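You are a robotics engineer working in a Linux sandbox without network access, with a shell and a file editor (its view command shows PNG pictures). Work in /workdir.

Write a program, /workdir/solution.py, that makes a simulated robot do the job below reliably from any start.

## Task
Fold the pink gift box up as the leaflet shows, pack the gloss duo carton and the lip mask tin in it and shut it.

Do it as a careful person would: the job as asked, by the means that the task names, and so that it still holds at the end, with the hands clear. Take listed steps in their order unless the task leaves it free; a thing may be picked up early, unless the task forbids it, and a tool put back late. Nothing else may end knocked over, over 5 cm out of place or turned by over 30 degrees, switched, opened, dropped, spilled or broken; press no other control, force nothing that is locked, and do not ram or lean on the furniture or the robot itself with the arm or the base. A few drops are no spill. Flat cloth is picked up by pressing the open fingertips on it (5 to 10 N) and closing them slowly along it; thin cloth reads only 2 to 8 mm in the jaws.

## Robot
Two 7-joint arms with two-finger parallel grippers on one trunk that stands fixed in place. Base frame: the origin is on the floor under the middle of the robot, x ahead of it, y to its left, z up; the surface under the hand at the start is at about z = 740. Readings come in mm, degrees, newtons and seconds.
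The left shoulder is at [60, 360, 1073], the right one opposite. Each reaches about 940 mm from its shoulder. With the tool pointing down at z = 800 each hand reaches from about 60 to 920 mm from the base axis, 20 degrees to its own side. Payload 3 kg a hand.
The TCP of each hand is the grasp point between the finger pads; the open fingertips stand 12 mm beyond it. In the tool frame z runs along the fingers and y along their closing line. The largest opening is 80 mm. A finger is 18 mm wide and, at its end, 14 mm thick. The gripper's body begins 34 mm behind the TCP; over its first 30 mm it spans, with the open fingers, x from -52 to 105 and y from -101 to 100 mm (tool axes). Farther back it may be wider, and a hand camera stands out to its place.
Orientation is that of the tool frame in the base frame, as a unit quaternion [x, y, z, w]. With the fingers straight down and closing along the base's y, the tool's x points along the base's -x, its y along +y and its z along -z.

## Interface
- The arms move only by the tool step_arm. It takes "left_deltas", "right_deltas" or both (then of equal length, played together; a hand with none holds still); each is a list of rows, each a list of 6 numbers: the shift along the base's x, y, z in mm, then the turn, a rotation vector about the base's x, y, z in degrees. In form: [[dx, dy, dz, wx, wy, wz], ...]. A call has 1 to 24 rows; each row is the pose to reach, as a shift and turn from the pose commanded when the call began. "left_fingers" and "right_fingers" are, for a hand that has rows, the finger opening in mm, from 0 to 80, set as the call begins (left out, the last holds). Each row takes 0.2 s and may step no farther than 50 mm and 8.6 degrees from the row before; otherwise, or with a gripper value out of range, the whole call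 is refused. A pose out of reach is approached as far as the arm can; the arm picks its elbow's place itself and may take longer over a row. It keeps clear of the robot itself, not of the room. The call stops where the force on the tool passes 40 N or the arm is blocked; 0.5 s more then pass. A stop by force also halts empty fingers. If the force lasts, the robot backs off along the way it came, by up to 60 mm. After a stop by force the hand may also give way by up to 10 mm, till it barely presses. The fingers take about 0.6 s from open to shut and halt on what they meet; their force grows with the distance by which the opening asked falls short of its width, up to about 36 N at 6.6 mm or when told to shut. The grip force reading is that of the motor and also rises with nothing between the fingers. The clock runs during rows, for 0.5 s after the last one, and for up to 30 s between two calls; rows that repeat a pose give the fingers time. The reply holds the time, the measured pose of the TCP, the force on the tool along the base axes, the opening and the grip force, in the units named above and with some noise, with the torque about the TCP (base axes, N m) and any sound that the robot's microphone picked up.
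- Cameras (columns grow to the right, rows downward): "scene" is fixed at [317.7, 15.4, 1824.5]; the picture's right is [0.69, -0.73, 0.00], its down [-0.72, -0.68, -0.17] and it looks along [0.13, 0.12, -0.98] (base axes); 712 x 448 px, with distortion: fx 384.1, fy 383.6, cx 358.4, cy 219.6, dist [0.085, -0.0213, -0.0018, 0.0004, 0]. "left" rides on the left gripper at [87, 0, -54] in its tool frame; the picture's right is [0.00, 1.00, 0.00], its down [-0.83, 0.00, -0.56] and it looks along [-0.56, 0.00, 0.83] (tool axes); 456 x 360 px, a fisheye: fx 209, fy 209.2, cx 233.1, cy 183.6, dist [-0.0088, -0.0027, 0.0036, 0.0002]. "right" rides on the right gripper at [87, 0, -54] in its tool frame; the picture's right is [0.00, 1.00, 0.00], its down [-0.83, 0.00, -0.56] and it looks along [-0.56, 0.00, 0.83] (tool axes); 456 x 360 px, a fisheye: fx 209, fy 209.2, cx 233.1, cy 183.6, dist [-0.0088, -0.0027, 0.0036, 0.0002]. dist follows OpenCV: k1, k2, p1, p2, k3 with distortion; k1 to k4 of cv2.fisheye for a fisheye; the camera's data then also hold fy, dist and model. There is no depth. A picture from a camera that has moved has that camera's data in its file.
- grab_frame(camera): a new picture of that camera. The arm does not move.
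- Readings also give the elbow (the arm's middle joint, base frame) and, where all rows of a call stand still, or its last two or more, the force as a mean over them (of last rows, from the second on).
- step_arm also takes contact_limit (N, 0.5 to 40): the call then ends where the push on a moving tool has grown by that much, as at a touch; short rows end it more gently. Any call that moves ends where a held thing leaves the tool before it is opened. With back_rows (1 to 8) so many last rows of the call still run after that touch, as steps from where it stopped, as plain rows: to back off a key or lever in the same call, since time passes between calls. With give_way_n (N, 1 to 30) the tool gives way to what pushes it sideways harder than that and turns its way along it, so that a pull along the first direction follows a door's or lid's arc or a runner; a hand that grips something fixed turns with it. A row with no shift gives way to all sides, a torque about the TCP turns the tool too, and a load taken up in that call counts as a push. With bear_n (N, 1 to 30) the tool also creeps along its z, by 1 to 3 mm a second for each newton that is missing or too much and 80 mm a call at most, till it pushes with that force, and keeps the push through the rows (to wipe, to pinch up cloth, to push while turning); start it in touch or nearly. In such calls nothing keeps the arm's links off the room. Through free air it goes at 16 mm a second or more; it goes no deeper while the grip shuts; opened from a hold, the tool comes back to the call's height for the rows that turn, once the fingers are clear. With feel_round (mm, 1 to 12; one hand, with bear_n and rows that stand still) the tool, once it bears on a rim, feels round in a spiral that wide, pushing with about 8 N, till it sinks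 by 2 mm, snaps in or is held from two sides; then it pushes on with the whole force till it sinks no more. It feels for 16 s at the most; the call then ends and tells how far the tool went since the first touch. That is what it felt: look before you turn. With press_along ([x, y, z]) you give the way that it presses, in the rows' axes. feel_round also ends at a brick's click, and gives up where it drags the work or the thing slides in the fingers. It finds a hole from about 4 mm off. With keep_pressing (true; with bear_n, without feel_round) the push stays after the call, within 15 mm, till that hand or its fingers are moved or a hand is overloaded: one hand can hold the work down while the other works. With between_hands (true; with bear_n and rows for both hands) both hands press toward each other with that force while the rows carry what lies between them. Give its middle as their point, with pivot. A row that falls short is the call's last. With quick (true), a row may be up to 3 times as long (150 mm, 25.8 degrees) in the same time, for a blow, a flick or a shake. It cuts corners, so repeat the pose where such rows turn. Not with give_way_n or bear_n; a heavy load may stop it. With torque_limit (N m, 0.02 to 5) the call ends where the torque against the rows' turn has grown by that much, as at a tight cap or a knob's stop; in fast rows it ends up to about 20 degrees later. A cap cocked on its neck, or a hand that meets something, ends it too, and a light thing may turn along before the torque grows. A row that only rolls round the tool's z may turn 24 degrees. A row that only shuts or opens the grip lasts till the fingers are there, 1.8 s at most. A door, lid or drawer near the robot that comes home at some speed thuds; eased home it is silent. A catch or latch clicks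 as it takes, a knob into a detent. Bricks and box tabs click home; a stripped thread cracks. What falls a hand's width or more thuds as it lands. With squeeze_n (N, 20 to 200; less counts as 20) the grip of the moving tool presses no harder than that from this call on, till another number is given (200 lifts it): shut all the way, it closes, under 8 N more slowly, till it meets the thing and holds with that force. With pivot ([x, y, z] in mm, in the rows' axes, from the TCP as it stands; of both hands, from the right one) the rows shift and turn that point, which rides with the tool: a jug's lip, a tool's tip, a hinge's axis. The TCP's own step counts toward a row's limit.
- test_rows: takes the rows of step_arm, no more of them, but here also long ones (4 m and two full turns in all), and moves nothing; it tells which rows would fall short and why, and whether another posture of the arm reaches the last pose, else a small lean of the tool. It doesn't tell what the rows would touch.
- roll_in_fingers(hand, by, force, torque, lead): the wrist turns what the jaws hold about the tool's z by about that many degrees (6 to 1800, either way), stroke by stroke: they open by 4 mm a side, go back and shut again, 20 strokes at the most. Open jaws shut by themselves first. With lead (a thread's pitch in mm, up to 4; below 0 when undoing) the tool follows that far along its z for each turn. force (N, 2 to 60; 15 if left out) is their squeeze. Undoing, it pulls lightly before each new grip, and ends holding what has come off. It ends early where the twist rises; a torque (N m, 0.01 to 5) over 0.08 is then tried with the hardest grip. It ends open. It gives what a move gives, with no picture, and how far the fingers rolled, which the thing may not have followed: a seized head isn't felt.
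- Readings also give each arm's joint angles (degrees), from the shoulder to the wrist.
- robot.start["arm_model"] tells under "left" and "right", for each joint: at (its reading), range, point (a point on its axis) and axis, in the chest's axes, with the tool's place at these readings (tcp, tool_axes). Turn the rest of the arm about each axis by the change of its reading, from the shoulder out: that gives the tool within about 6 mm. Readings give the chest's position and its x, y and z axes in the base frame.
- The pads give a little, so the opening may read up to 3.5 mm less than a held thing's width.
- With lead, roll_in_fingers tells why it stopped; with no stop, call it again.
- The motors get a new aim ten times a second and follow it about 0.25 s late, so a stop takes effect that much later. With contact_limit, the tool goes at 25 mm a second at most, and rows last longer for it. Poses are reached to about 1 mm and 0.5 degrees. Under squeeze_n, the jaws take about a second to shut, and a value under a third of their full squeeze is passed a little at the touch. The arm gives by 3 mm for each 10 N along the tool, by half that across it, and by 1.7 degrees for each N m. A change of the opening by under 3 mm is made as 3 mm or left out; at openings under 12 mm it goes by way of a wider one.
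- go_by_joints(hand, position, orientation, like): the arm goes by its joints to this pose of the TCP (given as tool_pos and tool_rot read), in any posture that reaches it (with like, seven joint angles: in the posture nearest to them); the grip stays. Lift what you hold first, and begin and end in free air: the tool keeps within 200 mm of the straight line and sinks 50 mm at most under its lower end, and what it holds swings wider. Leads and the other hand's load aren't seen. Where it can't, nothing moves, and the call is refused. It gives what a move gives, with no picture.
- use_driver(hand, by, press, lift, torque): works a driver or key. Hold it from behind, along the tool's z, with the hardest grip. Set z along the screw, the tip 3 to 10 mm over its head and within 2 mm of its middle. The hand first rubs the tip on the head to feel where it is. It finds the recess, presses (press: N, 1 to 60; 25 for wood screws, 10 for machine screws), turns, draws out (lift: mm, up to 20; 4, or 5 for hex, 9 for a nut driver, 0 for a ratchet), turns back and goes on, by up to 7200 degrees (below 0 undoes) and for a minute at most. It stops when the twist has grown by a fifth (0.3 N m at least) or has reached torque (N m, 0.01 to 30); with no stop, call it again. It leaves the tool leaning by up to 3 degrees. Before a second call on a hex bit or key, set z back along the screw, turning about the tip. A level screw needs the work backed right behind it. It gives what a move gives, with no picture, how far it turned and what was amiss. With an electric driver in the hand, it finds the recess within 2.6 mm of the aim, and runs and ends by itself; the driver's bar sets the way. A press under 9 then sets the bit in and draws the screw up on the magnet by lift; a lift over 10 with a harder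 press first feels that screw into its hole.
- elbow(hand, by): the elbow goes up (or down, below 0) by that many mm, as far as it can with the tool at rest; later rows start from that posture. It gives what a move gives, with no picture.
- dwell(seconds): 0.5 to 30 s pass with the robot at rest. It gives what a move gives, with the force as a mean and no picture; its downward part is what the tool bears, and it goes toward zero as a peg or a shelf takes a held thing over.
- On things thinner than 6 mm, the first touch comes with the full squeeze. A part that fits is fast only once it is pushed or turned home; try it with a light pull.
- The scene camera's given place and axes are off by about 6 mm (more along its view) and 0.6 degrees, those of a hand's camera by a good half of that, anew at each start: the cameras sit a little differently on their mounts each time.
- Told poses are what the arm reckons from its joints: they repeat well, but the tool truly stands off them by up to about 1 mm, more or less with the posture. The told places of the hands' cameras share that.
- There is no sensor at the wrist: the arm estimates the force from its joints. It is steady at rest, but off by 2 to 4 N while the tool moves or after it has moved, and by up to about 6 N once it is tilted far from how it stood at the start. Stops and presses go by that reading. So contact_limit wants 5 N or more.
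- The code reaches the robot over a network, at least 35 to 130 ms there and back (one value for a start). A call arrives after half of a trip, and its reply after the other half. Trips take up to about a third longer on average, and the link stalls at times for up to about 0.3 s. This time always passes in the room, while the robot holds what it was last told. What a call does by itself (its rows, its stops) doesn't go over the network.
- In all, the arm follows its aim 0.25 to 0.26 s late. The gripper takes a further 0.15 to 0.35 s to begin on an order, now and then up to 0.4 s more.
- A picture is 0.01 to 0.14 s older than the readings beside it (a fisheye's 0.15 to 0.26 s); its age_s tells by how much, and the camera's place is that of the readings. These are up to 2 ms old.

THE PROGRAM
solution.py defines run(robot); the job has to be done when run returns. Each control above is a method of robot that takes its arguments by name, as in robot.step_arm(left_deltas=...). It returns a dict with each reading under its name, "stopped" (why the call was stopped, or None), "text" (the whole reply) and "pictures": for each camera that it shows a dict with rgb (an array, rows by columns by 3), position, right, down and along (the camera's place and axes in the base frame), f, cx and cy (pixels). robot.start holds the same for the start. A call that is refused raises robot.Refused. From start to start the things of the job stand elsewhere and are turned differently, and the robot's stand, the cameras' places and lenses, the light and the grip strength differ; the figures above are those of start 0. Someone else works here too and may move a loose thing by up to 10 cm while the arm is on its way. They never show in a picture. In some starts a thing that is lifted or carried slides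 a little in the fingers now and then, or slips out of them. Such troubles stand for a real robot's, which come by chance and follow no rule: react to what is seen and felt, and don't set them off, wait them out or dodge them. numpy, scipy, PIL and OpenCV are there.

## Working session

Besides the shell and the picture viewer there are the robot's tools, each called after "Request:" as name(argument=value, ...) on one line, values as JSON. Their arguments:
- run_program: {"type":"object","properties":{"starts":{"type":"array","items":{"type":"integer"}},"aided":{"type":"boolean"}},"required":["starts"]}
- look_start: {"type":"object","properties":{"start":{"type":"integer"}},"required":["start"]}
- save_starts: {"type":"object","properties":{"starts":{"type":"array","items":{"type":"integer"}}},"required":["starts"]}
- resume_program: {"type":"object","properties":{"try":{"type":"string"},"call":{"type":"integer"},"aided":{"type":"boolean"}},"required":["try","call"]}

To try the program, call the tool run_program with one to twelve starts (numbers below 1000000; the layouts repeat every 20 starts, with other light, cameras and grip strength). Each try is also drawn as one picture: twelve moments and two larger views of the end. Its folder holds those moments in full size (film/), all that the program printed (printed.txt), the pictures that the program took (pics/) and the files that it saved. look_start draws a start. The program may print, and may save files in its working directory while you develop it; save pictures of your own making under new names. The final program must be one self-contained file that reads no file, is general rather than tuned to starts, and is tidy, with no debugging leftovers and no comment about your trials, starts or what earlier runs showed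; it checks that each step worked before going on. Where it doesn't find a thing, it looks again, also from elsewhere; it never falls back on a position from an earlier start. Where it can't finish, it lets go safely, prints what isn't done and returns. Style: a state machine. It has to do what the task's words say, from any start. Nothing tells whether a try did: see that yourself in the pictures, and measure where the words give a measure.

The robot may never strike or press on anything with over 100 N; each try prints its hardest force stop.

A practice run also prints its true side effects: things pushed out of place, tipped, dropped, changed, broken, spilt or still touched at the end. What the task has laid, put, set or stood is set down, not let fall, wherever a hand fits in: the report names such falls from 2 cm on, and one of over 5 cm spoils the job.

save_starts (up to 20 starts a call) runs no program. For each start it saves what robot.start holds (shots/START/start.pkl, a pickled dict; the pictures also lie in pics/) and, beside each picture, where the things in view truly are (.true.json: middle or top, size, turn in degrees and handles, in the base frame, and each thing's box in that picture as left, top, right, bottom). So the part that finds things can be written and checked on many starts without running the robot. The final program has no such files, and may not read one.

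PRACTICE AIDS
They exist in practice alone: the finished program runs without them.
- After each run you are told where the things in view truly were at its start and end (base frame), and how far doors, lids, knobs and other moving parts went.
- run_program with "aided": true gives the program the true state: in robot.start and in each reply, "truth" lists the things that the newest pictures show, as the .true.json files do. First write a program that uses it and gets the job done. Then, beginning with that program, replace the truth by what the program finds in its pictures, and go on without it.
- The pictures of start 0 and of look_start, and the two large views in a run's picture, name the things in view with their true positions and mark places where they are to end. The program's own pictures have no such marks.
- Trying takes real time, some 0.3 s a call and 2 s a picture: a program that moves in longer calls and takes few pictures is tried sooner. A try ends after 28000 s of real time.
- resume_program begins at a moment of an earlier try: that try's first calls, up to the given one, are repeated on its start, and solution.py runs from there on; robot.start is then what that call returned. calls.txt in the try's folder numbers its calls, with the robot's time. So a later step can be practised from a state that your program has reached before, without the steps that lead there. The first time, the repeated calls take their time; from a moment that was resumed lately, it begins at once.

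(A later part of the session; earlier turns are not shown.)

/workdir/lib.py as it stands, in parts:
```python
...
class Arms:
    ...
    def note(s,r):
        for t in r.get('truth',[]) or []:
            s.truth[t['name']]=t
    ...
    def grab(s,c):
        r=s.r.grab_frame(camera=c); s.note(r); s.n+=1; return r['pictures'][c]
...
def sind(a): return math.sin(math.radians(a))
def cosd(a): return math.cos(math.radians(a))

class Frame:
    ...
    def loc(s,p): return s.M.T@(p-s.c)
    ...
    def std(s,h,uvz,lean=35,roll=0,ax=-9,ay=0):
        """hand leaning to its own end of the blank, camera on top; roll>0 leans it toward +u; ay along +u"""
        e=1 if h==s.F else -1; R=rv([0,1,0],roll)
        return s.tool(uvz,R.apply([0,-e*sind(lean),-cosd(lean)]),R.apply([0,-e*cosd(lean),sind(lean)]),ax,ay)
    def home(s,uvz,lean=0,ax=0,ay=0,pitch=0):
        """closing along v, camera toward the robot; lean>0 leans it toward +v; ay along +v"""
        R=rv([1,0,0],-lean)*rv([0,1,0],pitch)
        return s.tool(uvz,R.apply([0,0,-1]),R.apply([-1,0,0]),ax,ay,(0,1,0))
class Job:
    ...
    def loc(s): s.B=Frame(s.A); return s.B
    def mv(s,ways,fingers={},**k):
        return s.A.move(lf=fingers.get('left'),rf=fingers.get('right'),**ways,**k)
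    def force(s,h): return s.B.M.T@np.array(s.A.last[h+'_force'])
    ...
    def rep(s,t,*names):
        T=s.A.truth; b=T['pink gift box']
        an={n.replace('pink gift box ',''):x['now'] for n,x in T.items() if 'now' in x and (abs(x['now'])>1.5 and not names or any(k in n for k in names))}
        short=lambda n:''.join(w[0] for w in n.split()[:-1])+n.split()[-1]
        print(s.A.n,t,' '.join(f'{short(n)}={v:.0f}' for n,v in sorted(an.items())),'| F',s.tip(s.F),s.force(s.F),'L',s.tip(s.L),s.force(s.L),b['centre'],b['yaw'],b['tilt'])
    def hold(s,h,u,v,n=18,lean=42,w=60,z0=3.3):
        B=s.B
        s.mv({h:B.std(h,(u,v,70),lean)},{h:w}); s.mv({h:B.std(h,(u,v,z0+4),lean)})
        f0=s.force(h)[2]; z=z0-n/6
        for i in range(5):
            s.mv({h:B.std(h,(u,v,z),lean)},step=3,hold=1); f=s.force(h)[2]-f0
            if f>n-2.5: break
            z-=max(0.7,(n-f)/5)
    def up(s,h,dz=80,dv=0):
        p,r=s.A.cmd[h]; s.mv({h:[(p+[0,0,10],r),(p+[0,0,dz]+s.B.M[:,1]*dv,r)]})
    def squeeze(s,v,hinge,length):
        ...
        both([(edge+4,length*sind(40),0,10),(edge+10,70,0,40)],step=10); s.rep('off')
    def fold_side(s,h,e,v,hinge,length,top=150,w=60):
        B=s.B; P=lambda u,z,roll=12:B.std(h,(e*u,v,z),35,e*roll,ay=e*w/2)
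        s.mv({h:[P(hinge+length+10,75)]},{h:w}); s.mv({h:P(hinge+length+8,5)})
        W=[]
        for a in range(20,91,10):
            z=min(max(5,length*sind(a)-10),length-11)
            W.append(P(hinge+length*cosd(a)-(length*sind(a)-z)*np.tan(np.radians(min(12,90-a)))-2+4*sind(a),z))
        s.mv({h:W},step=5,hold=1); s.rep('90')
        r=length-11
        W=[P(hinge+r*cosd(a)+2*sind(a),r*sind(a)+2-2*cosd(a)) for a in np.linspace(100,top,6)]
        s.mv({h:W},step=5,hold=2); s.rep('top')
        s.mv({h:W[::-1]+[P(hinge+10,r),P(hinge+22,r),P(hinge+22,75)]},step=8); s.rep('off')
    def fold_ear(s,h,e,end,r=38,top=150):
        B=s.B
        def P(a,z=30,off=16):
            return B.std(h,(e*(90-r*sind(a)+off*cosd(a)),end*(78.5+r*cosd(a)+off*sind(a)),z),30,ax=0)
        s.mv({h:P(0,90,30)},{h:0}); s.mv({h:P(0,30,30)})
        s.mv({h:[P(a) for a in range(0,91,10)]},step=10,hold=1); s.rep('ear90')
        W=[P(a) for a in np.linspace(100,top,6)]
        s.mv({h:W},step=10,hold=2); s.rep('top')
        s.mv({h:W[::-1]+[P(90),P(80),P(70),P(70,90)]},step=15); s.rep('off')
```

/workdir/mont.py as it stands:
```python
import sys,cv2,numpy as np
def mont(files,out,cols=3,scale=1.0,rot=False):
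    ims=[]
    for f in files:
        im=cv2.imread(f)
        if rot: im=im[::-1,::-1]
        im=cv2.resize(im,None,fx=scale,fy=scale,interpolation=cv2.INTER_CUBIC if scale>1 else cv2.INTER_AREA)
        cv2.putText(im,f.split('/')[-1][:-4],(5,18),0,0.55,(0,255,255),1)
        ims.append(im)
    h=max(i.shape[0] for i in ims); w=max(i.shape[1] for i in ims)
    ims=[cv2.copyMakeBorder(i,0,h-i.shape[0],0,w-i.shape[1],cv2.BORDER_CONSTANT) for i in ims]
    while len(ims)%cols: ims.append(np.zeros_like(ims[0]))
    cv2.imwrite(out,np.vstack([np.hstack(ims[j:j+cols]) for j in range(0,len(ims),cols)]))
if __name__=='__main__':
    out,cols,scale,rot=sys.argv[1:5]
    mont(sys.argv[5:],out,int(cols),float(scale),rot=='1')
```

Request:
run_program(starts=[0], aided=true)

```text
start 0: the program ran to its end; ended at 115 s after 66 calls; force stops 0; side effects: none; picture: runs/021_start0/film.png
truly, at the start (base frame, mm): pink gift box middle [541.0, 72.0, 741.0], turned 180.0 degrees; gloss duo carton middle [520.0, 392.0, 749.0], turned 59.0 degrees; pink gift box inside top [541.0, 70.0, 743.0], turned 180.0 degrees; lip mask tin middle [532.0, -317.0, 749.0], turned -88.0 degrees; pink gift box left lid wing middle [645.0, -135.0, 741.0], turned to 0.0 degrees (shut 90.0, open 0.0); pink gift box lid flap middle [541.0, -226.0, 741.0], turned to 0.0 degrees (shut 90.0, open 0.0); pink gift box lid middle [541.0, -132.0, 741.0], turned to 0.0 degrees (shut 90.0, open 0.0); pink gift box left back ear middle [655.0, -32.0, 741.0], turned to 0.0 degrees (shut 90.0, open 0.0); pink gift box back wall middle [541.0, -33.0, 741.0], turned to -0.0 degrees (shut 90.0, open 0.0); pink gift box inner wall middle [541.0, 227.0, 741.0], turned to 0.0 degrees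 (shut 90.0, open 0.0); pink gift box wall top middle [541.0, 202.0, 741.0], turned to -0.0 degrees (shut 90.0, open 0.0); pink gift box right lid wing middle [437.0, -134.0, 741.0], turned to 0.0 degrees (shut 90.0, open 0.0); pink gift box front wall middle [541.0, 176.0, 741.0], turned to -0.0 degrees (shut 90.0, open 0.0); pink gift box left front ear middle [655.0, 178.0, 741.0], turned to -0.0 degrees (shut 90.0, open 0.0); pink gift box left side middle [655.0, 72.0, 741.0], turned to 0.0 degrees (shut 90.0, open 0.0); pink gift box right back ear middle [427.0, -32.0, 741.0], turned to 0.0 degrees (shut 90.0, open 0.0)
truly, at the end (base frame, mm): pink gift box middle [548.0, 54.0, 742.0], turned 180.0 degrees; gloss duo carton middle [520.0, 392.0, 749.0], turned 59.0 degrees; pink gift box inside top [548.0, 53.0, 743.0], turned 180.0 degrees; lip mask tin middle [532.0, -317.0, 749.0], turned -88.0 degrees; pink gift box wall top middle [549.0, 185.0, 742.0], turned to 1.0 degrees (shut 90.0, open 0.0); pink gift box front wall middle [548.0, 159.0, 742.0], turned to -0.0 degrees (shut 90.0, open 0.0); pink gift box left back ear middle [652.0, -50.0, 760.0], turned to -1.4 degrees (shut 90.0, open 0.0); pink gift box inner wall middle [549.0, 210.0, 742.0], turned to 0.0 degrees (shut 90.0, open 0.0); pink gift box right front ear middle [469.0, 149.0, 772.0], turned to 56.5 degrees (shut 90.0, open 0.0); pink gift box left front ear middle [633.0, 148.0, 773.0], turned to 56.6 degrees (shut 90.0, open 0.0); pink gift box back wall middle [548.0, -50.0, 741.0], turned to 0.0 degrees (shut 90.0, open 0.0); pink gift box left side middle [652.0, 54.0, 760.0], turned to 56.4 degrees (shut 90.0, open 0.0); pink gift box right back ear middle [470.0, -26.0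, 772.0], turned to 84.0 degrees (shut 90.0, open 0.0); pink gift box left lid wing middle [652.0, -152.0, 742.0], turned to 0.0 degrees (shut 90.0, open 0.0); pink gift box lid middle [547.0, -149.0, 741.0], turned to -0.0 degrees (shut 90.0, open 0.0); pink gift box right side middle [447.0, 55.0, 762.0], turned to 65.4 degrees (shut 90.0, open 0.0)
truly, parts that move: pink gift box left lid wing turns from 90 (shut) to 0 (open) degrees: 0 at the start, 0 to 0 on the way, 0 at the end; pink gift box lid flap turns from 90 (shut) to 0 (open) degrees: 0 at the start, 0 to 0 on the way, 0 at the end; pink gift box lid turns from 90 (shut) to 0 (open) degrees: 0 at the start, -0.2 to 0.2 on the way, -0 at the end; pink gift box left back ear turns from 90 (shut) to 0 (open) degrees: 0 at the start, -4.1 to 0 on the way, -1.4 at the end; pink gift box back wall turns from 90 (shut) to 0 (open) degrees: -0 at the start, -0.4 to 0.2 on the way, 0 at the end; pink gift box inner wall turns from 90 (shut) to 0 (open) degrees: 0 at the start, 0 to 0 on the way, 0 at the end; pink gift box wall top turns from 90 (shut) to 0 (open) degrees: -0 at the start, -0 to 1 on the way, 1 at the end; pink gift box right lid wing turns from 90 (shut) to 0 (open) degrees: 0 at the start, 0 to 0.1 on the way, 0.1 at the end
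sides lside=73 rside=72 | F [ -1.2 106.7  82.7] [ 0.8 -0.3  1.9] L [  -1.  -105.7   95.1] [ 2.6 -2.3  0.8] [547.0, 74.0, 742.0] -180.0 0
35 hold lside=73 rside=72 | F [ -1.1 107.   82.5] [ 0.6 -0.3  2.7] L [   0.2 -107.2    8.8] [-2.2 -1.3 15.9] [547.0, 74.0, 741.0] -180.0 0
38 ear90 lside=73 rfear=82 rside=84 | F [-51.7  94.3  30.2] [0.2 0.2 1.4] L [   0.5 -107.2    8.8] [-1.3  0.  15.7] [547.0, 74.0, 741.0] -180.0 0
39 top lside=73 rfear=139 rside=74 | F [-57.2  53.3  31. ] [0.1 0.  2.7] L [   0.5 -107.1    8.8] [-1.1  0.  15.7] [547.0, 74.0, 741.0] -180.0 0
40 off lside=73 rfear=73 rside=70 | F [-59.9 106.7  90.1] [1.4 0.1 1.3] L [   0.5 -107.1    8.8] [-0.9  0.  15.2] [547.0, 74.0, 741.0] -180.0 0
43 ear90 lfear=83 lside=85 rfear=73 rside=70 | F [52.1 94.1 30.1] [0.5 1.4 1.8] L [   0.6 -107.1    8.8] [-0.6  0.1 15.6] [547.0, 74.0, 741.0] -180.0 0
44 top lfear=139 lside=73 rfear=73 rside=70 | F [57.1 53.1 30.6] [-1.2  0.7  1.9] L [   0.6 -107.1    8.8] [-0.6  0.1 15.6] [547.0, 74.0, 741.0] -180.0 0
45 off lfear=73 lside=70 rfear=73 rside=70 | F [ 58.9 106.2  90.2] [1.7 1.7 1.1] L [   0.7 -107.     8.8] [ 0.1  0.5 15. ] [547.0, 74.0, 741.0] -180.0 0
52 hold lfear=56 lside=73 rfear=56 rside=72 | F [ 0.6 92.8  8.8] [-4.5  1.1 19.2] L [  -0.4 -106.7   83.1] [3.1 0.1 0.3] [548.0, 53.0, 742.0] 180.0 0
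55 ear90 lfear=56 lside=73 rbear=122 rfear=56 rside=75 | F [ 3.3 93.1  8.5] [ 2.8  0.4 16.6] L [-52.9 -95.   29.6] [2.6 0.7 0.2] [555.0, 54.0, 742.0] -178.0 0
56 top lfear=57 lside=73 rbear=158 rfear=56 rside=71 | F [ 3.3 93.1  8.5] [ 2.6  0.6 16.7] L [-57.6 -53.9  30.6] [ 0.4 -1.3  1.8] [555.0, 54.0, 742.0] -178.0 0
57 off lfear=57 lside=73 rbear=84 rfear=56 rside=65 | F [ 3.2 93.1  8.5] [ 2.8  0.4 16.7] L [ -60.2 -107.1   90.2] [ 0.7 -0.9 -0.2] [555.0, 54.0, 742.0] -178.0 0
SHORT right [ 6.3 -1.6 10.2]
SHORT right [-6.8  1.3 -9.9]
60 ear90 lfear=57 lside=56 rbear=84 rfear=56 rside=65 | F [ 1.2 93.6  8.5] [-1.5  3.1 17.8] L [ 45.  -93.2  20.1] [ 0.7 -0.4 -0.4] [548.0, 54.0, 741.0] 180.0 0
61 top lfear=57 lside=56 rbear=84 rfear=56 rside=65 | F [ 1.3 93.6  8.6] [-1.5  3.3 17.6] L [ 56.9 -53.4  29.9] [ 2.  -1.  -0.7] [548.0, 54.0, 741.0] 180.0 0
62 off lfear=57 lside=56 rbear=84 rfear=56 rside=65 | F [ 1.3 93.6  8.6] [-1.2  3.3 17.1] L [  59.9 -106.4   90. ] [ 1.  -0.5 -1.3] [548.0, 54.0, 741.0] 180.0 0
66 ears lfear=57 lside=56 rbear=84 rfear=56 rside=65 | F [ 0.3 93.4 82.4] [ 0.1 -0.2  2.5] L [  60.4 -106.3   89.5] [ 3.   0.6 -0.8] [548.0, 54.0, 742.0] 180.0 0
```

```bash
cd /workdir && head -14 runs/021_start0/printed.txt
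```

```text
4 push  | F [95.3  3.8  7.4] [13.6  0.3  1.5] L [-96.5  -2.9   7.1] [-11.8  -3.3   8. ] [541.0, 72.0, 741.0] -180.0 0
6 arc lside=51 rside=44 | F [81.2  5.7 38.6] [12.5  1.1  9.1] L [-82.   -1.3  34.8] [-14.   -0.3   6.1] [543.0, 74.0, 741.0] -180.0 0
7 off lside=21 rside=17 | F [107.   32.   74.7] [0.4 1.2 1. ] L [-107.1  -33.2   75.1] [ 2.4 -0.8 -0.1] [546.0, 74.0, 741.0] -180.0 0
15 hold lside=21 rside=17 | F [ -0.  106.8   8.8] [-3.9  0.4 20. ] L [ -0.5 -73.4 105.4] [-0.1  0.4 -0.2] [546.0, 74.0, 741.0] -180.0 0
18 90 lside=21 rside=81 | F [  1.7 106.9   8.9] [ 0.3 -0.5 18.9] L [-67.1  17.9  46.9] [-3.5  0.3  1.5] [548.0, 74.0, 742.0] -179.0 0
19 top lside=21 rbear=-4 rfear=-5 rside=139 | F [  1.8 106.9   8.9] [ 0.8 -0.7 18.8] L [-35.4  18.   36.3] [-4.2 -1.5  8.3] [548.0, 74.0, 741.0] -179.0 0
20 off lside=21 rside=72 | F [  1.8 106.9   8.9] [ 0.8 -0.6 18.4] L [-85.1  16.6  86.4] [1.6 0.3 0.3] [548.0, 74.0, 741.0] -179.0 0
23 90 lside=87 rside=72 | F [  1.5 106.7   8.8] [-0.8 -0.5 19.5] L [67.2 15.7 46.9] [ 5.1 -2.2  0.5] [548.0, 73.0, 742.0] -180.0 0
24 top lbear=-4 lfear=-4 lside=139 rside=72 | F [  1.3 106.6   8.8] [-0.9 -0.8 19.4] L [37.1 16.2 37.7] [ 7.7 -0.5  4.6] [547.0, 73.0, 741.0] -180.0 0
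25 off lside=73 rside=72 | F [  1.3 106.6   8.8] [-1.1 -0.7 19.7] L [84.  16.4 86.9] [ 0.8 -0.9 -0.3] [547.0, 73.0, 741.0] -180.0 0
29 sides lside=73 rside=72 | F [ -1.2 106.7  82.7] [ 0.8 -0.3  1.9] L [  -1.  -105.7   95.1] [ 2.6 -2.3  0.8] [547.0, 74.0, 742.0] -180.0 0
35 hold lside=73 rside=72 | F [ -1.1 107.   82.5] [ 0.6 -0.3  2.7] L [   0.2 -107.2    8.8] [-2.2 -1.3 15.9] [547.0, 74.0, 741.0] -180.0 0
38 ear90 lside=73 rfear=82 rside=84 | F [-51.7  94.3  30.2] [0.2 0.2 1.4] L [   0.5 -107.2    8.8] [-1.3  0.  15.7] [547.0, 74.0, 741.0] -180.0 0
39 top lside=73 rfear=139 rside=74 | F [-57.2  53.3  31. ] [0.1 0.  2.7] L [   0.5 -107.1    8.8] [-1.1  0.  15.7] [547.0, 74.0, 741.0] -180.0 0
```

View /workdir/runs/021_start0/film.png

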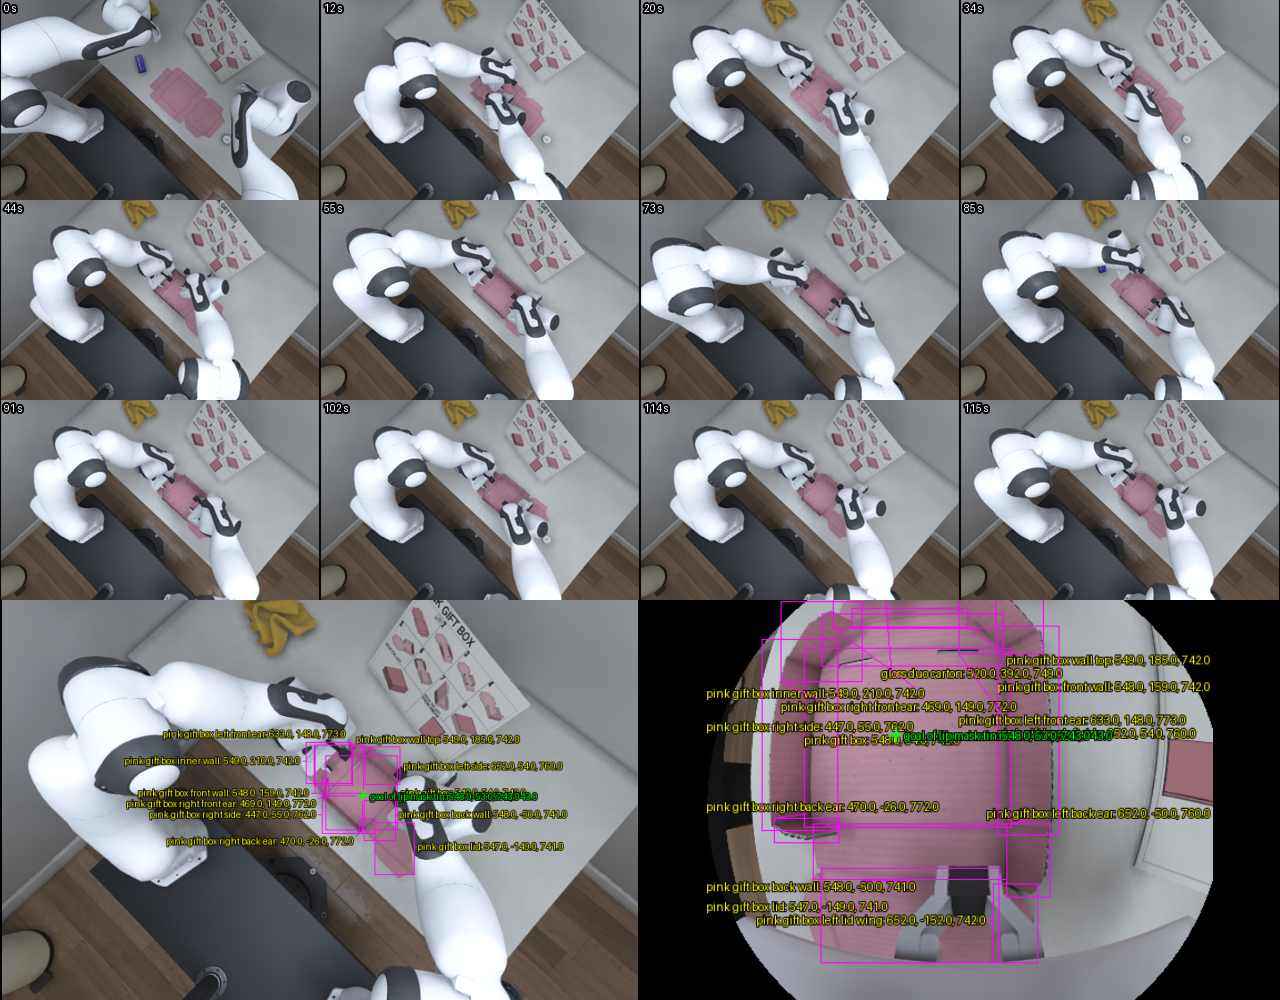

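```bash
cd /workdir && ls runs/021_start0/pics runs/021_start0/film; cut -c1-150 runs/021_start0/calls.txt | head -40
```

```text
runs/021_start0/film:
00_0s.png
01_12s.png
02_20s.png
03_34s.png
04_44s.png
05_55s.png
06_73s.png
07_85s.png
08_91s.png
09_102s.png
10_114s.png
11_115s.png

runs/021_start0/pics:
000_left.json
000_left.png
000_right.json
000_right.png
000_scene.json
000_scene.png
010_scene.json
010_scene.png
034_right.json
034_right.png
037_scene.json
037_scene.png
060_scene.json
060_scene.png
082_scene.json
082_scene.png
083_left.json
083_left.png
084_right.json
084_right.png
1 3.3 s step_arm
2 4.7 s step_arm
3 6.5 s step_arm
4 9.1 s step_arm
5 10.3 s step_arm
6 12.5 s step_arm
7 14.9 s step_arm
8 15.0 s grab_frame
9 16.4 s step_arm
10 17.8 s step_arm
11 18.8 s step_arm
12 20.2 s step_arm
13 21.3 s step_arm
14 22.3 s step_arm
15 23.3 s step_arm
16 24.9 s step_arm
17 25.9 s step_arm
18 30.1 s step_arm
19 33.5 s step_arm
20 37.1 s step_arm
21 39.2 s step_arm
22 40.2 s step_arm
23 44.4 s step_arm
24 47.8 s step_arm
25 51.4 s step_arm
26 51.5 s grab_frame
27 53.7 s step_arm
28 55.0 s step_arm
29 55.1 s grab_frame
30 56.7 s step_arm
31 57.7 s step_arm
32 59.1 s step_arm
33 60.2 s step_arm
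34 61.2 s step_arm
35 62.2 s step_arm
36 63.9 s step_arm
37 64.9 s step_arm
38 67.9 s step_arm
39 70.1 s step_arm
40 73.3 s step_arm
```

```bash
cd /workdir && cat > solution.py <<'EOF'
import sys, os
sys.path.insert(0,'/workdir')
from lib import *
def run(robot):
    J=Job(robot); F,L=J.F,J.L; J.A.grab('scene'); B=J.loc()
    e=-1; hinge=91; r=35
    P=lambda u,z,roll=12:B.std(L,(e*u,10,z),35,e*roll,ay=e*30)
    Q=lambda a:P(hinge+r*cosd(a)+2*sind(a),r*sind(a)+2-2*cosd(a))
    def dw(t):
        J.A.last=robot.dwell(seconds=t); J.A.note(J.A.last)
    for top,t in ((120,0.5),(120,3),(120,20),(145,0.5),(145,3),(145,20),(155,3),(165,3),(175,3),(185,3),(185,20)):
        W=[Q(a) for a in np.linspace(80,top,6)]
        J.mv({L:W},step=12); dw(t); J.rep(f'top{top} t{t}','right side','right front','front wall')
        J.mv({L:W[::-1]+[Q(55)]},step=12,hold=2); J.rep('   off','right side')
    dw(30); J.rep('   off','right side')
EOF
```

```text
(no output)
```

Request:
resume_program(try="021_start0", call=18, aided=true)

```text
start 0: the program ran to its end; ended at 198 s after 35 calls; force stops 3, the hardest at 45 N; side effects: gift box front is still touched; gift box right side is still touched; picture: runs/022_start0/film.png
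truly, at the start (base frame, mm): pink gift box middle [541.0, 72.0, 741.0], turned 180.0 degrees; gloss duo carton middle [520.0, 392.0, 749.0], turned 59.0 degrees; pink gift box inside top [541.0, 70.0, 743.0], turned 180.0 degrees; lip mask tin middle [532.0, -317.0, 749.0], turned -88.0 degrees; pink gift box left lid wing middle [645.0, -135.0, 741.0], turned to 0.0 degrees (shut 90.0, open 0.0); pink gift box lid flap middle [541.0, -226.0, 741.0], turned to 0.0 degrees (shut 90.0, open 0.0); pink gift box lid middle [541.0, -132.0, 741.0], turned to 0.0 degrees (shut 90.0, open 0.0); pink gift box left back ear middle [655.0, -32.0, 741.0], turned to 0.0 degrees (shut 90.0, open 0.0); pink gift box back wall middle [541.0, -33.0, 741.0], turned to -0.0 degrees (shut 90.0, open 0.0); pink gift box inner wall middle [541.0, 227.0, 741.0], turned to 0.0 degrees (shut 90.0, open 0.0); pink gift box wall top middle [541.0, 202.0, 741.0], turned to -0.0 degrees (shut 90.0, open 0.0); pink gift box right lid wing middle [437.0, -134.0, 741.0], turned to 0.0 degrees (shut 90.0, open 0.0); pink gift box front wall middle [541.0, 176.0, 741.0], turned to -0.0 degrees (shut 90.0, open 0.0); pink gift box left front ear middle [655.0, 178.0, 741.0], turned to -0.0 degrees (shut 90.0, open 0.0); pink gift box left side middle [655.0, 72.0, 741.0], turned to 0.0 degrees (shut 90.0, open 0.0); pink gift box right back ear middle [427.0, -32.0, 741.0], turned to 0.0 degrees (shut 90.0, open 0.0)
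truly, at the end (base frame, mm): pink gift box middle [557.0, 74.0, 741.0], turned -178.0 degrees; gloss duo carton middle [520.0, 392.0, 749.0], turned 59.0 degrees; pink gift box inside top [557.0, 72.0, 743.0], turned -178.0 degrees; lip mask tin middle [532.0, -317.0, 749.0], turned -88.0 degrees; pink gift box front wall middle [554.0, 178.0, 741.0], turned to -0.0 degrees (shut 90.0, open 0.0); pink gift box wall top middle [553.0, 204.0, 742.0], turned to 0.5 degrees (shut 90.0, open 0.0); pink gift box right side middle [487.0, 72.0, 750.0], turned to 158.3 degrees (shut 90.0, open 0.0); pink gift box inner wall middle [552.0, 230.0, 742.0], turned to 0.0 degrees (shut 90.0, open 0.0); pink gift box right front ear middle [474.0, 160.0, 775.0], turned to -68.5 degrees (shut 90.0, open 0.0); pink gift box right back ear middle [481.0, -16.0, 772.0], turned to -69.0 degrees (shut 90.0, open 0.0); pink gift box left front ear middle [666.0, 184.0, 750.0], turned to -0.0 degrees (shut 90.0, open 0.0); pink gift box back wall middle [561.0, -30.0, 742.0], turned to 0.1 degrees (shut 90.0, open 0.0); pink gift box left side middle [670.0, 78.0, 750.0], turned to 21.3 degrees (shut 90.0, open 0.0); pink gift box left back ear middle [673.0, -26.0, 750.0], turned to -0.0 degrees (shut 90.0, open 0.0); pink gift box lid middle [564.0, -129.0, 742.0], turned to -0.1 degrees (shut 90.0, open 0.0); pink gift box right lid wing middle [460.0, -135.0, 742.0], turned to 0.0 degrees (shut 90.0, open 0.0)
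truly, parts that move: pink gift box left lid wing turns from 90 (shut) to 0 (open) degrees: 0 at the start, 0 to 0 on the way, 0 at the end; pink gift box lid flap turns from 90 (shut) to 0 (open) degrees: 0 at the start, 0 to 0 on the way, 0 at the end; pink gift box lid turns from 90 (shut) to 0 (open) degrees: 0 at the start, -0.1 to 0.1 on the way, -0.1 at the end; pink gift box left back ear turns from 90 (shut) to 0 (open) degrees: 0 at the start, 0 to 0 on the way, -0 at the end; pink gift box back wall turns from 90 (shut) to 0 (open) degrees: -0 at the start, -0.2 to 0.1 on the way, 0.1 at the end; pink gift box inner wall turns from 90 (shut) to 0 (open) degrees: 0 at the start, 0 to 0 on the way, 0 at the end; pink gift box wall top turns from 90 (shut) to 0 (open) degrees: -0 at the start, -0 to 0.5 on the way, 0.5 at the end; pink gift box right lid wing turns from 90 (shut) to 0 (open) degrees: 0 at the start, 0 to 0 on the way, 0 at the end
2.7] [-4.7 -0.9 10.4] [549.0, 74.0, 741.0] -179.0 0
15    off rside=86 | F [  1.9 107.2   8.7] [ 1.7 -0.4 18.9] L [-82.4  16.6  40.3] [ 0.3 -0.1  0.6] [549.0, 74.0, 741.0] -179.0 0
16 top165 t3 fwall=-0 rfear=-36 rside=151 | F [  1.9 107.2   8.7] [ 2.7 -0.4 18. ] L [-31.7  16.4  30. ] [-5.1  0.1 17.5] [550.0, 74.0, 741.0] -179.0 0
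17    off rside=89 | F [  1.9 107.2   8.7] [ 1.7 -0.2 18.8] L [-82.2  16.4  40.8] [1.8 0.9 0.3] [550.0, 74.0, 741.0] -179.0 0
SHORT right [-5.2 -1.1 12.6]
18 top175 t3 fwall=-0 rfear=-65 rside=160 | F [  1.9 107.2   8.7] [ 2.6 -0.3 18. ] L [-30.1  16.7  25.1] [-1.3  1.5 21.7] [550.0, 74.0, 741.0] -179.0 0
  # 19 ['stopped in row 3 (right hand): the force on the tool passed its limit at 44 N (the readings are from after the stop); the commanded pose is now the measured one']
STOP stopped in row 3 (right hand): the force on the tool passed its limit at 44 N (the readings are from after the stop); the commanded pose is now the measured one
19    off rside=160 | F [  2.1 107.8   9. ] [ 0.4 -0.6  6. ] L [-32.2  15.6  24.3] [-1.2 -2.4  8.6] [550.0, 74.0, 741.0] -179.0 0
  # 20 ['stopped in row 14 (right hand): the force on the tool passed its limit at 45 N (the readings are from after the stop); the commanded pose is now the measured one']
STOP stopped in row 14 (right hand): the force on the tool passed its limit at 45 N (the readings are from after the stop); the commanded pose is now the measured one
20 top185 t3 fwall=-0 rfear=-42 rside=150 | F [  3.3 108.8   9. ] [0.3 1.3 6. ] L [-32.   16.6  28.1] [-1.6 -1.6  5.1] [555.0, 75.0, 741.0] -179.0 0
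21    off rside=93 | F [  3.5 108.3   8.9] [1.1 0.3 5.8] L [-82.5  19.4  39.9] [2.7 0.2 0.4] [555.0, 74.0, 741.0] -179.0 0
SHORT right [-2.6  1.4 13.5]
22 top185 t20 fwall=-0 rfear=-79 rside=162 | F [  3.1 108.    9. ] [ 1.4 -0.3  5.4] L [-28.6  19.   22. ] [ 0.9  1.4 28. ] [556.0, 74.0, 741.0] -178.0 0
  # 23 ['stopped in row 2 (right hand): the force on the tool passed its limit at 43 N (the readings are from after the stop); the commanded pose is now the measured one']
STOP stopped in row 2 (right hand): the force on the tool passed its limit at 43 N (the readings are from after the stop); the commanded pose is now the measured one
23    off rside=158 | F [  2.9 108.2   8.8] [-0.4 -0.2  6.3] L [-32.1  17.3  23.1] [-1.7 -1.9  6.2] [556.0, 74.0, 741.0] -178.0 0
23    off rside=158 | F [  3.7 108.4   9. ] [ 0.9 -0.1  6.3] L [-30.9  17.3  23.2] [-2.6 -1.   5.3] [557.0, 74.0, 741.0] -178.0 0
```

```bash
cd /workdir && head -16 runs/022_start0/printed.txt
```

```text
2 top120 t0.5 fwall=-0 rfear=0 rside=118 | F [  1.5 107.    8.7] [ 0.4 -0.6 19. ] L [-47.3  17.6  44.5] [-3.2  2.7  0.3] [549.0, 74.0, 742.0] -179.0 0
3    off rside=62 | F [  1.5 107.    8.7] [ 0.3 -0.6 19.2] L [-82.4  16.4  40.6] [ 2.1 -0.5  1.3] [549.0, 74.0, 742.0] -179.0 0
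4 top120 t3 fwall=0 rfear=0 rside=120 | F [  1.6 107.    8.7] [ 0.6 -0.6 19. ] L [-45.9  16.6  44.1] [-0.1 -1.9 -0.3] [549.0, 74.0, 742.0] -179.0 0
5    off rside=69 | F [  1.6 107.    8.7] [ 0.5 -0.7 19. ] L [-82.3  16.   41.2] [ 1.  -2.1  1.7] [549.0, 74.0, 742.0] -179.0 0
6 top120 t20 fwall=-0 rfear=0 rside=120 | F [  1.7 107.1   8.7] [ 1.  -0.5 18.9] L [-45.9  16.5  43.8] [-1.3 -0.4  0.5] [549.0, 74.0, 742.0] -179.0 0
7    off rside=71 | F [  1.7 107.1   8.7] [ 1.  -0.4 18.9] L [-82.3  16.5  40.9] [0.8 0.6 1.6] [549.0, 74.0, 742.0] -179.0 0
8 top145 t0.5 fwall=-0 rfear=-7 rside=140 | F [  1.7 107.1   8.7] [ 1.5 -0.4 18.5] L [-35.8  17.2  36.6] [-3.9  1.2  3.8] [549.0, 74.0, 741.0] -179.0 0
9    off rside=78 | F [  1.7 107.1   8.7] [ 1.1 -0.4 18.8] L [-82.2  16.9  40.7] [ 2.3  0.3 -0.1] [549.0, 74.0, 741.0] -179.0 0
10 top145 t3 fwall=-0 rfear=-9 rside=141 | F [  1.8 107.1   8.7] [ 1.6 -0.4 18.5] L [-35.6  16.6  35.8] [-4.2 -3.2  3.9] [549.0, 74.0, 741.0] -179.0 0
11    off rside=82 | F [  1.8 107.1   8.7] [ 1.2 -0.3 18.8] L [-82.1  17.2  40.4] [1.5 0.6 0. ] [549.0, 74.0, 742.0] -179.0 0
12 top145 t20 fwall=-0 rfear=-9 rside=140 | F [  1.9 107.1   8.7] [ 2.  -0.3 18.6] L [-35.3  16.2  35.9] [-0.7  0.1  5.2] [549.0, 74.0, 741.0] -179.0 0
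13    off rside=84 | F [  1.9 107.1   8.7] [ 1.6 -0.3 19. ] L [-81.6  16.5  41.2] [ 2.7  0.1 -1.2] [549.0, 74.0, 741.0] -179.0 0
14 top155 t3 fwall=-0 rfear=-23 rside=147 | F [  1.9 107.1   8.7] [ 2.3 -0.4 18.2] L [-32.8  16.7  32.7] [-4.7 -0.9 10.4] [549.0, 74.0, 741.0] -179.0 0
15    off rside=86 | F [  1.9 107.2   8.7] [ 1.7 -0.4 18.9] L [-82.4  16.6  40.3] [ 0.3 -0.1  0.6] [549.0, 74.0, 741.0] -179.0 0
16 top165 t3 fwall=-0 rfear=-36 rside=151 | F [  1.9 107.2   8.7] [ 2.7 -0.4 18. ] L [-31.7  16.4  30. ] [-5.1  0.1 17.5] [550.0, 74.0, 741.0] -179.0 0
17    off rside=89 | F [  1.9 107.2   8.7] [ 1.7 -0.2 18.8] L [-82.2  16.4  40.8] [1.8 0.9 0.3] [550.0, 74.0, 741.0] -179.0 0
```

```bash
cd /workdir && python3 - <<'EOF'
s=open('lib.py').read()
s=s.replace("""        s.mv({h:W},step=5,hold=2); s.rep('top')""","""        s.mv({h:W},step=8); s.dwell(4); s.rep('top')""")
s=s.replace("""        s.mv({h:W},step=10,hold=2); s.rep('top')""","""        s.mv({h:W},step=10); s.dwell(4); s.rep('top')""")
s=s.replace("def fold_side(s,h,e,v,hinge,length,top=150,w=60)","def fold_side(s,h,e,v,hinge,length,top=146,w=60)")
s=s.replace("def fold_ear(s,h,e,end,r=38,top=150)","def fold_ear(s,h,e,end,r=38,top=165)")
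s+='''
    def dwell(s,t):
        s.A.last=s.r.dwell(seconds=t); s.A.note(s.A.last); s.A.n+=1
    def press(s,h,P,n):
        s.mv({h:P(7)}); f0=s.force(h)[2]; z=3.3-n/4.5
        for i in range(5):
            s.mv({h:P(z)},step=3,hold=1); f=s.force(h)[2]-f0
            if f>n-2.5: break
            z-=max(0.7,(n-f)/4)
    def lift_end(s,h,e,u,hinge,length,n,w=40,top=50):
        B=s.B; edge=hinge+length
        P=lambda v,z,lean:B.home((u,e*v,z),e*lean,ay=e*w/2)
        s.mv({h:P(edge+10,80,5)},{h:w}); s.mv({h:P(edge+8,8,5)}); s.mv({h:P(edge+5,-1,5)},step=2,hold=1); s.rep('at')
        d=n/2.0
        s.mv({h:P(edge-d*0.7,-1,5)},step=1.5,hold=1); s.rep('push')
        s.mv({h:P(edge-d*0.9,3,1)},step=1.5,hold=1); s.rep('up')
        s.mv({h:[P(hinge-d+length*cosd(a),length*sind(a),max(1,a/3)) for a in range(10,top+1,5)]},step=5,hold=5); s.rep('arc')
        s.mv({h:[P(edge+4,length*sind(top-10),top/3),P(edge+15,80,10)]},step=10); s.rep('off')
'''
open('lib.py','w').write(s)
EOF
cat > solution.py <<'EOF'
import sys, os
sys.path.insert(0,'/workdir')
from lib import *
def run(robot):
    J=Job(robot); F,L=J.F,J.L
    J.squeeze(0,91,46); J.A.grab('scene'); J.loc()
    J.mv({L:J.B.std(L,(0,-80,100))})
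    J.hold(F,0,114); J.rep('hold')
    J.fold_side(L,-1,10,91,46); J.fold_side(L,1,10,91,46)
    J.mv({L:J.B.std(L,(0,-114,90))}); J.up(F); J.A.grab('scene'); J.loc(); J.rep('sides')
    J.hold(L,0,-114); J.rep('hold')
    J.fold_ear(F,-1,1); J.fold_ear(F,1,1)
    J.up(L); J.A.grab('scene'); J.loc()
    J.hold(F,0,120); J.rep('hold')
    J.fold_ear(L,-1,-1); J.fold_ear(L,1,-1)
    J.up(F); J.A.grab('scene'); J.A.grab(F); J.A.grab(L); J.rep('ears')
    B=J.loc()
    J.mv({F:B.home((0,200,100),10),L:B.home((0,-70,100),-12)},{L:0}); J.rep('turned')
    J.press(L,lambda z:B.home((0,-60,z),-12,ay=-14),24); J.rep('hold')
    J.lift_end(F,1,0,130,48,14,top=55)
    J.A.grab('scene'); J.A.grab(F)
EOF
```

```text
(no output)
```

Request:
run_program(starts=[0], aided=true)

```text
start 0: the program ran to its end; ended at 164 s after 88 calls; force stops 0; side effects: gift box is still touched; picture: runs/023_start0/film.png
truly, at the start (base frame, mm): pink gift box middle [541.0, 72.0, 741.0], turned 180.0 degrees; gloss duo carton middle [520.0, 392.0, 749.0], turned 59.0 degrees; pink gift box inside top [541.0, 70.0, 743.0], turned 180.0 degrees; lip mask tin middle [532.0, -317.0, 749.0], turned -88.0 degrees; pink gift box left lid wing middle [645.0, -135.0, 741.0], turned to 0.0 degrees (shut 90.0, open 0.0); pink gift box lid flap middle [541.0, -226.0, 741.0], turned to 0.0 degrees (shut 90.0, open 0.0); pink gift box lid middle [541.0, -132.0, 741.0], turned to 0.0 degrees (shut 90.0, open 0.0); pink gift box left back ear middle [655.0, -32.0, 741.0], turned to 0.0 degrees (shut 90.0, open 0.0); pink gift box back wall middle [541.0, -33.0, 741.0], turned to -0.0 degrees (shut 90.0, open 0.0); pink gift box inner wall middle [541.0, 227.0, 741.0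], turned to 0.0 degrees (shut 90.0, open 0.0); pink gift box wall top middle [541.0, 202.0, 741.0], turned to -0.0 degrees (shut 90.0, open 0.0); pink gift box right lid wing middle [437.0, -134.0, 741.0], turned to 0.0 degrees (shut 90.0, open 0.0); pink gift box front wall middle [541.0, 176.0, 741.0], turned to -0.0 degrees (shut 90.0, open 0.0); pink gift box left front ear middle [655.0, 178.0, 741.0], turned to -0.0 degrees (shut 90.0, open 0.0); pink gift box left side middle [655.0, 72.0, 741.0], turned to 0.0 degrees (shut 90.0, open 0.0); pink gift box right back ear middle [427.0, -32.0, 741.0], turned to 0.0 degrees (shut 90.0, open 0.0)
truly, at the end (base frame, mm): pink gift box middle [549.0, 74.0, 741.0], turned -180.0 degrees; gloss duo carton middle [520.0, 392.0, 749.0], turned 59.0 degrees; pink gift box inside top [549.0, 72.0, 743.0], turned -180.0 degrees; lip mask tin middle [532.0, -317.0, 749.0], turned -88.0 degrees; pink gift box back wall middle [550.0, -30.0, 741.0], turned to 0.2 degrees (shut 90.0, open 0.0); pink gift box right back ear middle [477.0, -5.0, 770.0], turned to 88.9 degrees (shut 90.0, open 0.0); pink gift box inner wall middle [549.0, 228.0, 752.0], turned to 5.1 degrees (shut 90.0, open 0.0); pink gift box wall top middle [549.0, 204.0, 743.0], turned to 15.8 degrees (shut 90.0, open 0.0); pink gift box left side middle [647.0, 74.0, 763.0], turned to 75.1 degrees (shut 90.0, open 0.0); pink gift box right side middle [452.0, 74.0, 763.0], turned to 74.7 degrees (shut 90.0, open 0.0); pink gift box front wall middle [549.0, 178.0, 742.0], turned to 0.3 degrees (shut 90.0, open 0.0); pink gift box right front ear middle [479.0, 152.0, 771.0], turned to 89.1 degrees (shut 90.0, open 0.0); pink gift box left front ear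 middle [619.0, 153.0, 771.0], turned to 88.1 degrees (shut 90.0, open 0.0); pink gift box lid middle [550.0, -129.0, 742.0], turned to -0.2 degrees (shut 90.0, open 0.0); pink gift box left lid wing middle [654.0, -132.0, 742.0], turned to 0.0 degrees (shut 90.0, open 0.0); pink gift box right lid wing middle [446.0, -133.0, 742.0], turned to 0.0 degrees (shut 90.0, open 0.0)
truly, parts that move: pink gift box left lid wing turns from 90 (shut) to 0 (open) degrees: 0 at the start, 0 to 0 on the way, 0 at the end; pink gift box lid flap turns from 90 (shut) to 0 (open) degrees: 0 at the start, 0 to 0 on the way, 0 at the end; pink gift box lid turns from 90 (shut) to 0 (open) degrees: 0 at the start, -0.3 to 0.3 on the way, -0.2 at the end; pink gift box left back ear turns from 90 (shut) to 0 (open) degrees: 0 at the start, -5.8 to 154.2 on the way, 88.9 at the end; pink gift box back wall turns from 90 (shut) to 0 (open) degrees: -0 at the start, -0.9 to 0.2 on the way, 0.2 at the end; pink gift box inner wall turns from 90 (shut) to 0 (open) degrees: 0 at the start, 0 to 19.5 on the way, 5.1 at the end; pink gift box wall top turns from 90 (shut) to 0 (open) degrees: -0 at the start, -0 to 39.2 on the way, 15.8 at the end; pink gift box right lid wing turns from 90 (shut) to 0 (open) degrees: 0 at the start, 0 to 0 on the way, 0 at the end
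 -0.2 20.2] L [  -1.6 -108.    81.8] [ 1.2 -0.1 -0.4] [547.0, 74.0, 741.0] -180.0 0
59 ear90 lfear=88 lside=75 rbear=82 rfear=89 rside=90 | F [  0.3 113.    8.6] [-3.2 -0.3 20.1] L [-52.  -94.9  30.6] [ 0.4 -1.7 -0.9] [547.0, 74.0, 742.0] -180.0 0
61 top lfear=88 lside=75 rbear=154 rfear=89 rside=76 | F [  0.4 113.1   8.6] [-3.  -0.3 19.9] L [-64.7 -46.9  30.6] [ 0.5 -0.6  1.3] [547.0, 74.0, 742.0] -180.0 0
62 off lfear=88 lside=75 rbear=89 rfear=89 rside=75 | F [  0.4 113.1   8.6] [-2.8  0.  20.1] L [ -60.4 -106.8   90.2] [ 1.2 -0.7  0.2] [547.0, 74.0, 742.0] -180.0 0
65 ear90 lbear=82 lfear=88 lside=91 rbear=89 rfear=89 rside=75 | F [  0.5 113.1   8.6] [-2.7 -0.3 19.9] L [ 51.7 -95.2  29.9] [ 3.6 -1.3  2.2] [547.0, 74.0, 742.0] -180.0 0
67 top lbear=154 lfear=88 lside=76 rbear=89 rfear=89 rside=75 | F [  0.6 113.1   8.6] [-2.3 -0.4 19.7] L [ 64.7 -46.   29.7] [-0.6 -0.4  0.5] [547.0, 74.0, 742.0] -180.0 0
68 off lbear=89 lfear=88 lside=75 rbear=89 rfear=89 rside=75 | F [  0.6 113.1   8.6] [-1.5 -0.6 18.7] L [  59.6 -107.1   90. ] [0.4 2.  0.2] [547.0, 74.0, 742.0] -180.0 0
72 ears lbear=89 lfear=88 lside=75 rbear=89 rfear=89 rside=75 | F [ -0.1 112.9  82.5] [ 0.9 -0.5  1.8] L [  60.2 -106.8   89.7] [ 1.6 -0.3  0.5] [547.0, 74.0, 742.0] -180.0 0
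73 turned lbear=89 lfear=88 lside=75 rbear=89 rfear=89 rside=75 | F [  0.4 199.4 100.3] [-0.7 -0.5  1.4] L [  0.  -70.6  99.7] [ 1.6 -0.9  0.1] [547.0, 74.0, 742.0] -180.0 0
79 hold lbear=89 lfear=88 lside=75 rbear=89 rfear=89 rside=75 | F [ -0.1 199.3 100.5] [-0.8  0.   1.3] L [  1.1 -45.6   3.7] [-4.5 -5.9 24.4] [548.0, 74.0, 741.0] -180.0 0
82 at lbear=89 lfear=88 lside=75 rbear=89 rfear=89 rside=75 | F [ -0.3 163.    3. ] [-4.7  1.4  7.7] L [  1.7 -45.2   3.7] [-3.2 -4.9 24.1] [549.0, 75.0, 741.0] -180.0 0
83 push lbear=89 lfear=88 lside=75 rbear=89 rfear=89 rside=75 | F [  0.2 156.1   3.1] [-0.8 10.7  6.1] L [  1.8 -45.1   3.7] [-3.1 -5.  24. ] [549.0, 75.0, 741.0] -180.0 0
84 up lbear=89 lfear=88 lside=75 rbear=89 rfear=89 rside=75 | F [  0.2 155.4   3.3] [ 0.4 11.6  0.7] L [  2.  -45.4   3.7] [-4.4 -6.7 24.8] [549.0, 74.0, 741.0] -180.0 0
85 arc iwall=20 lbear=89 lfear=88 lside=75 rbear=89 rfear=89 rside=75 wtop=39 | F [  0.6 134.2  48.5] [-1.5  8.2  7.4] L [  2.5 -46.    3.7] [-3.  -6.9 23.7] [549.0, 74.0, 741.0] -180.0 0
86 off iwall=5 lbear=89 lfear=88 lside=75 rbear=89 rfear=89 rside=75 wtop=16 | F [ -0.3 173.3  84.5] [-0.6  0.9  1.3] L [  2.6 -45.8   3.9] [-2.6 -5.8 23.4] [549.0, 74.0, 741.0] -180.0 0
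```

```bash
cd /workdir && head -22 runs/023_start0/printed.txt | cut -c1-170; ls runs/023_start0/pics | tail -12; cd runs/023_start0/pics; python3 ../../../mont.py ../../../tmp/a.png 2 2 0 $(ls *left.png *right.png | sort | tail -3)
```

```text
4 push  | F [95.3  3.8  7.4] [13.6  0.3  1.5] L [-96.5  -2.9   7.1] [-11.8  -3.3   8. ] [541.0, 72.0, 741.0] -180.0 0
6 arc lside=51 rside=44 | F [81.2  5.7 38.6] [12.5  1.1  9.1] L [-82.   -1.3  34.8] [-14.   -0.3   6.1] [543.0, 74.0, 741.0] -180.0 0
7 off lside=21 rside=17 | F [107.   32.   74.7] [0.4 1.2 1. ] L [-107.1  -33.2   75.1] [ 2.4 -0.8 -0.1] [546.0, 74.0, 741.0] -180.0 0
15 hold lside=21 rside=17 | F [ -0.  106.8   8.8] [-3.9  0.4 20. ] L [ -0.5 -73.4 105.4] [-0.1  0.4 -0.2] [546.0, 74.0, 741.0] -180.0 0
18 90 lside=21 rside=81 | F [  1.7 106.9   8.9] [ 0.3 -0.5 18.9] L [-67.1  17.9  46.9] [-3.5  0.3  1.5] [548.0, 74.0, 742.0] -179.0 0
20 top lside=21 rbear=-4 rfear=-4 rside=137 | F [  1.8 106.9   8.9] [ 0.5 -0.7 18.9] L [-35.9  18.1  37.3] [-0.6  0.5  5.7] [548.0, 74.0, 741.0] -179.0 0
21 off lside=21 rside=79 | F [  1.8 106.9   8.9] [ 0.4 -0.4 18.9] L [-84.9  16.6  86.8] [ 3.  -2.7 -0.8] [548.0, 74.0, 741.0] -179.0 0
24 90 lside=89 rside=79 | F [  1.4 106.6   8.8] [-0.8 -0.7 19.5] L [66.2 16.1 47.3] [ 5.1  0.3 -3.8] [547.0, 73.0, 742.0] -180.0 1
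26 top lbear=-6 lfear=-6 lside=138 rside=79 | F [  1.2 106.6   8.8] [-0.9 -0.5 19.5] L [37.4 16.2 37.7] [6.6 0.1 4.4] [547.0, 73.0, 741.0] -180.0 0
27 off lside=80 rside=79 | F [  1.2 106.6   8.8] [-0.6 -0.6 19.2] L [84.1 17.1 87. ] [ 2.2 -1.3  0.2] [547.0, 73.0, 741.0] -180.0 0
30 sides lside=80 rside=79 | F [  0.1 106.9  82.6] [ 0.4 -0.7  2.3] L [   0.7 -106.    95.3] [ 1.9 -1.1 -1.3] [546.0, 74.0, 742.0] -180.0 0
36 hold lside=80 rside=79 | F [ -0.1 106.9  82.8] [-0.2  0.5  2.5] L [  -0.1 -107.1    8.7] [-2.7 -0.8 18.2] [547.0, 74.0, 741.0] -180.0 0
39 ear90 lside=80 rfear=82 rside=91 | F [-52.1  94.3  29.8] [-0.7  1.5  1.3] L [   0.2 -107.     8.7] [-1.9 -0.4 17.9] [547.0, 74.0, 741.0] -180.0 0
41 top lside=80 rfear=154 rside=75 | F [-65.   45.6  30.2] [1.1 0.7 2.1] L [   0.3 -107.     8.7] [-1.8 -0.5 17.9] [547.0, 74.0, 741.0] -180.0 0
42 off lside=80 rfear=89 rside=74 | F [-59.7 107.   90.2] [1. 0. 1.] L [   0.3 -107.     8.7] [-1.6 -0.8 17.7] [547.0, 74.0, 741.0] -180.0 0
45 ear90 lfear=82 lside=90 rfear=89 rside=74 | F [52.3 94.  30.6] [1.5 0.2 1.9] L [   0.4 -106.9    8.7] [-1.3 -0.2 17.7] [547.0, 74.0, 741.0] -180.0 0
47 top lfear=153 lside=76 rfear=89 rside=74 | F [64.2 46.  30.1] [1.2 0.5 0.8] L [   0.5 -107.2    8.8] [-1.  -0.2 17.7] [547.0, 74.0, 741.0] -180.0 0
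48 off lfear=88 lside=75 rfear=89 rside=74 | F [ 59.2 105.7  89.9] [0.8 0.3 1.3] L [   0.5 -107.2    8.8] [-0.8 -0.6 17.4] [547.0, 74.0, 741.0] -180.0 0
56 hold lfear=88 lside=75 rfear=89 rside=74 | F [  0.2 113.    8.6] [-3.6 -0.2 20.2] L [  -1.6 -108.    81.8] [ 1.2 -0.1 -0.4] [547.0, 74.0, 741.0] -180.0 0
59 ear90 lfear=88 lside=75 rbear=82 rfear=89 rside=90 | F [  0.3 113.    8.6] [-3.2 -0.3 20.1] L [-52.  -94.9  30.6] [ 0.4 -1.7 -0.9] [547.0, 74.0, 742.0] -180.0 0
61 top lfear=88 lside=75 rbear=154 rfear=89 rside=76 | F [  0.4 113.1   8.6] [-3.  -0.3 19.9] L [-64.7 -46.9  30.6] [ 0.5 -0.6  1.3] [547.0, 74.0, 742.0] -180.0 0
62 off lfear=88 lside=75 rbear=89 rfear=89 rside=75 | F [  0.4 113.1   8.6] [-2.8  0.  20.1] L [ -60.4 -106.8   90.2] [ 1.2 -0.7  0.2] [547.0, 74.0, 742.0] -180.0 0
064_scene.json
064_scene.png
089_scene.json
089_scene.png
090_left.json
090_left.png
091_right.json
091_right.png
108_scene.json
108_scene.png
109_left.json
109_left.png
```

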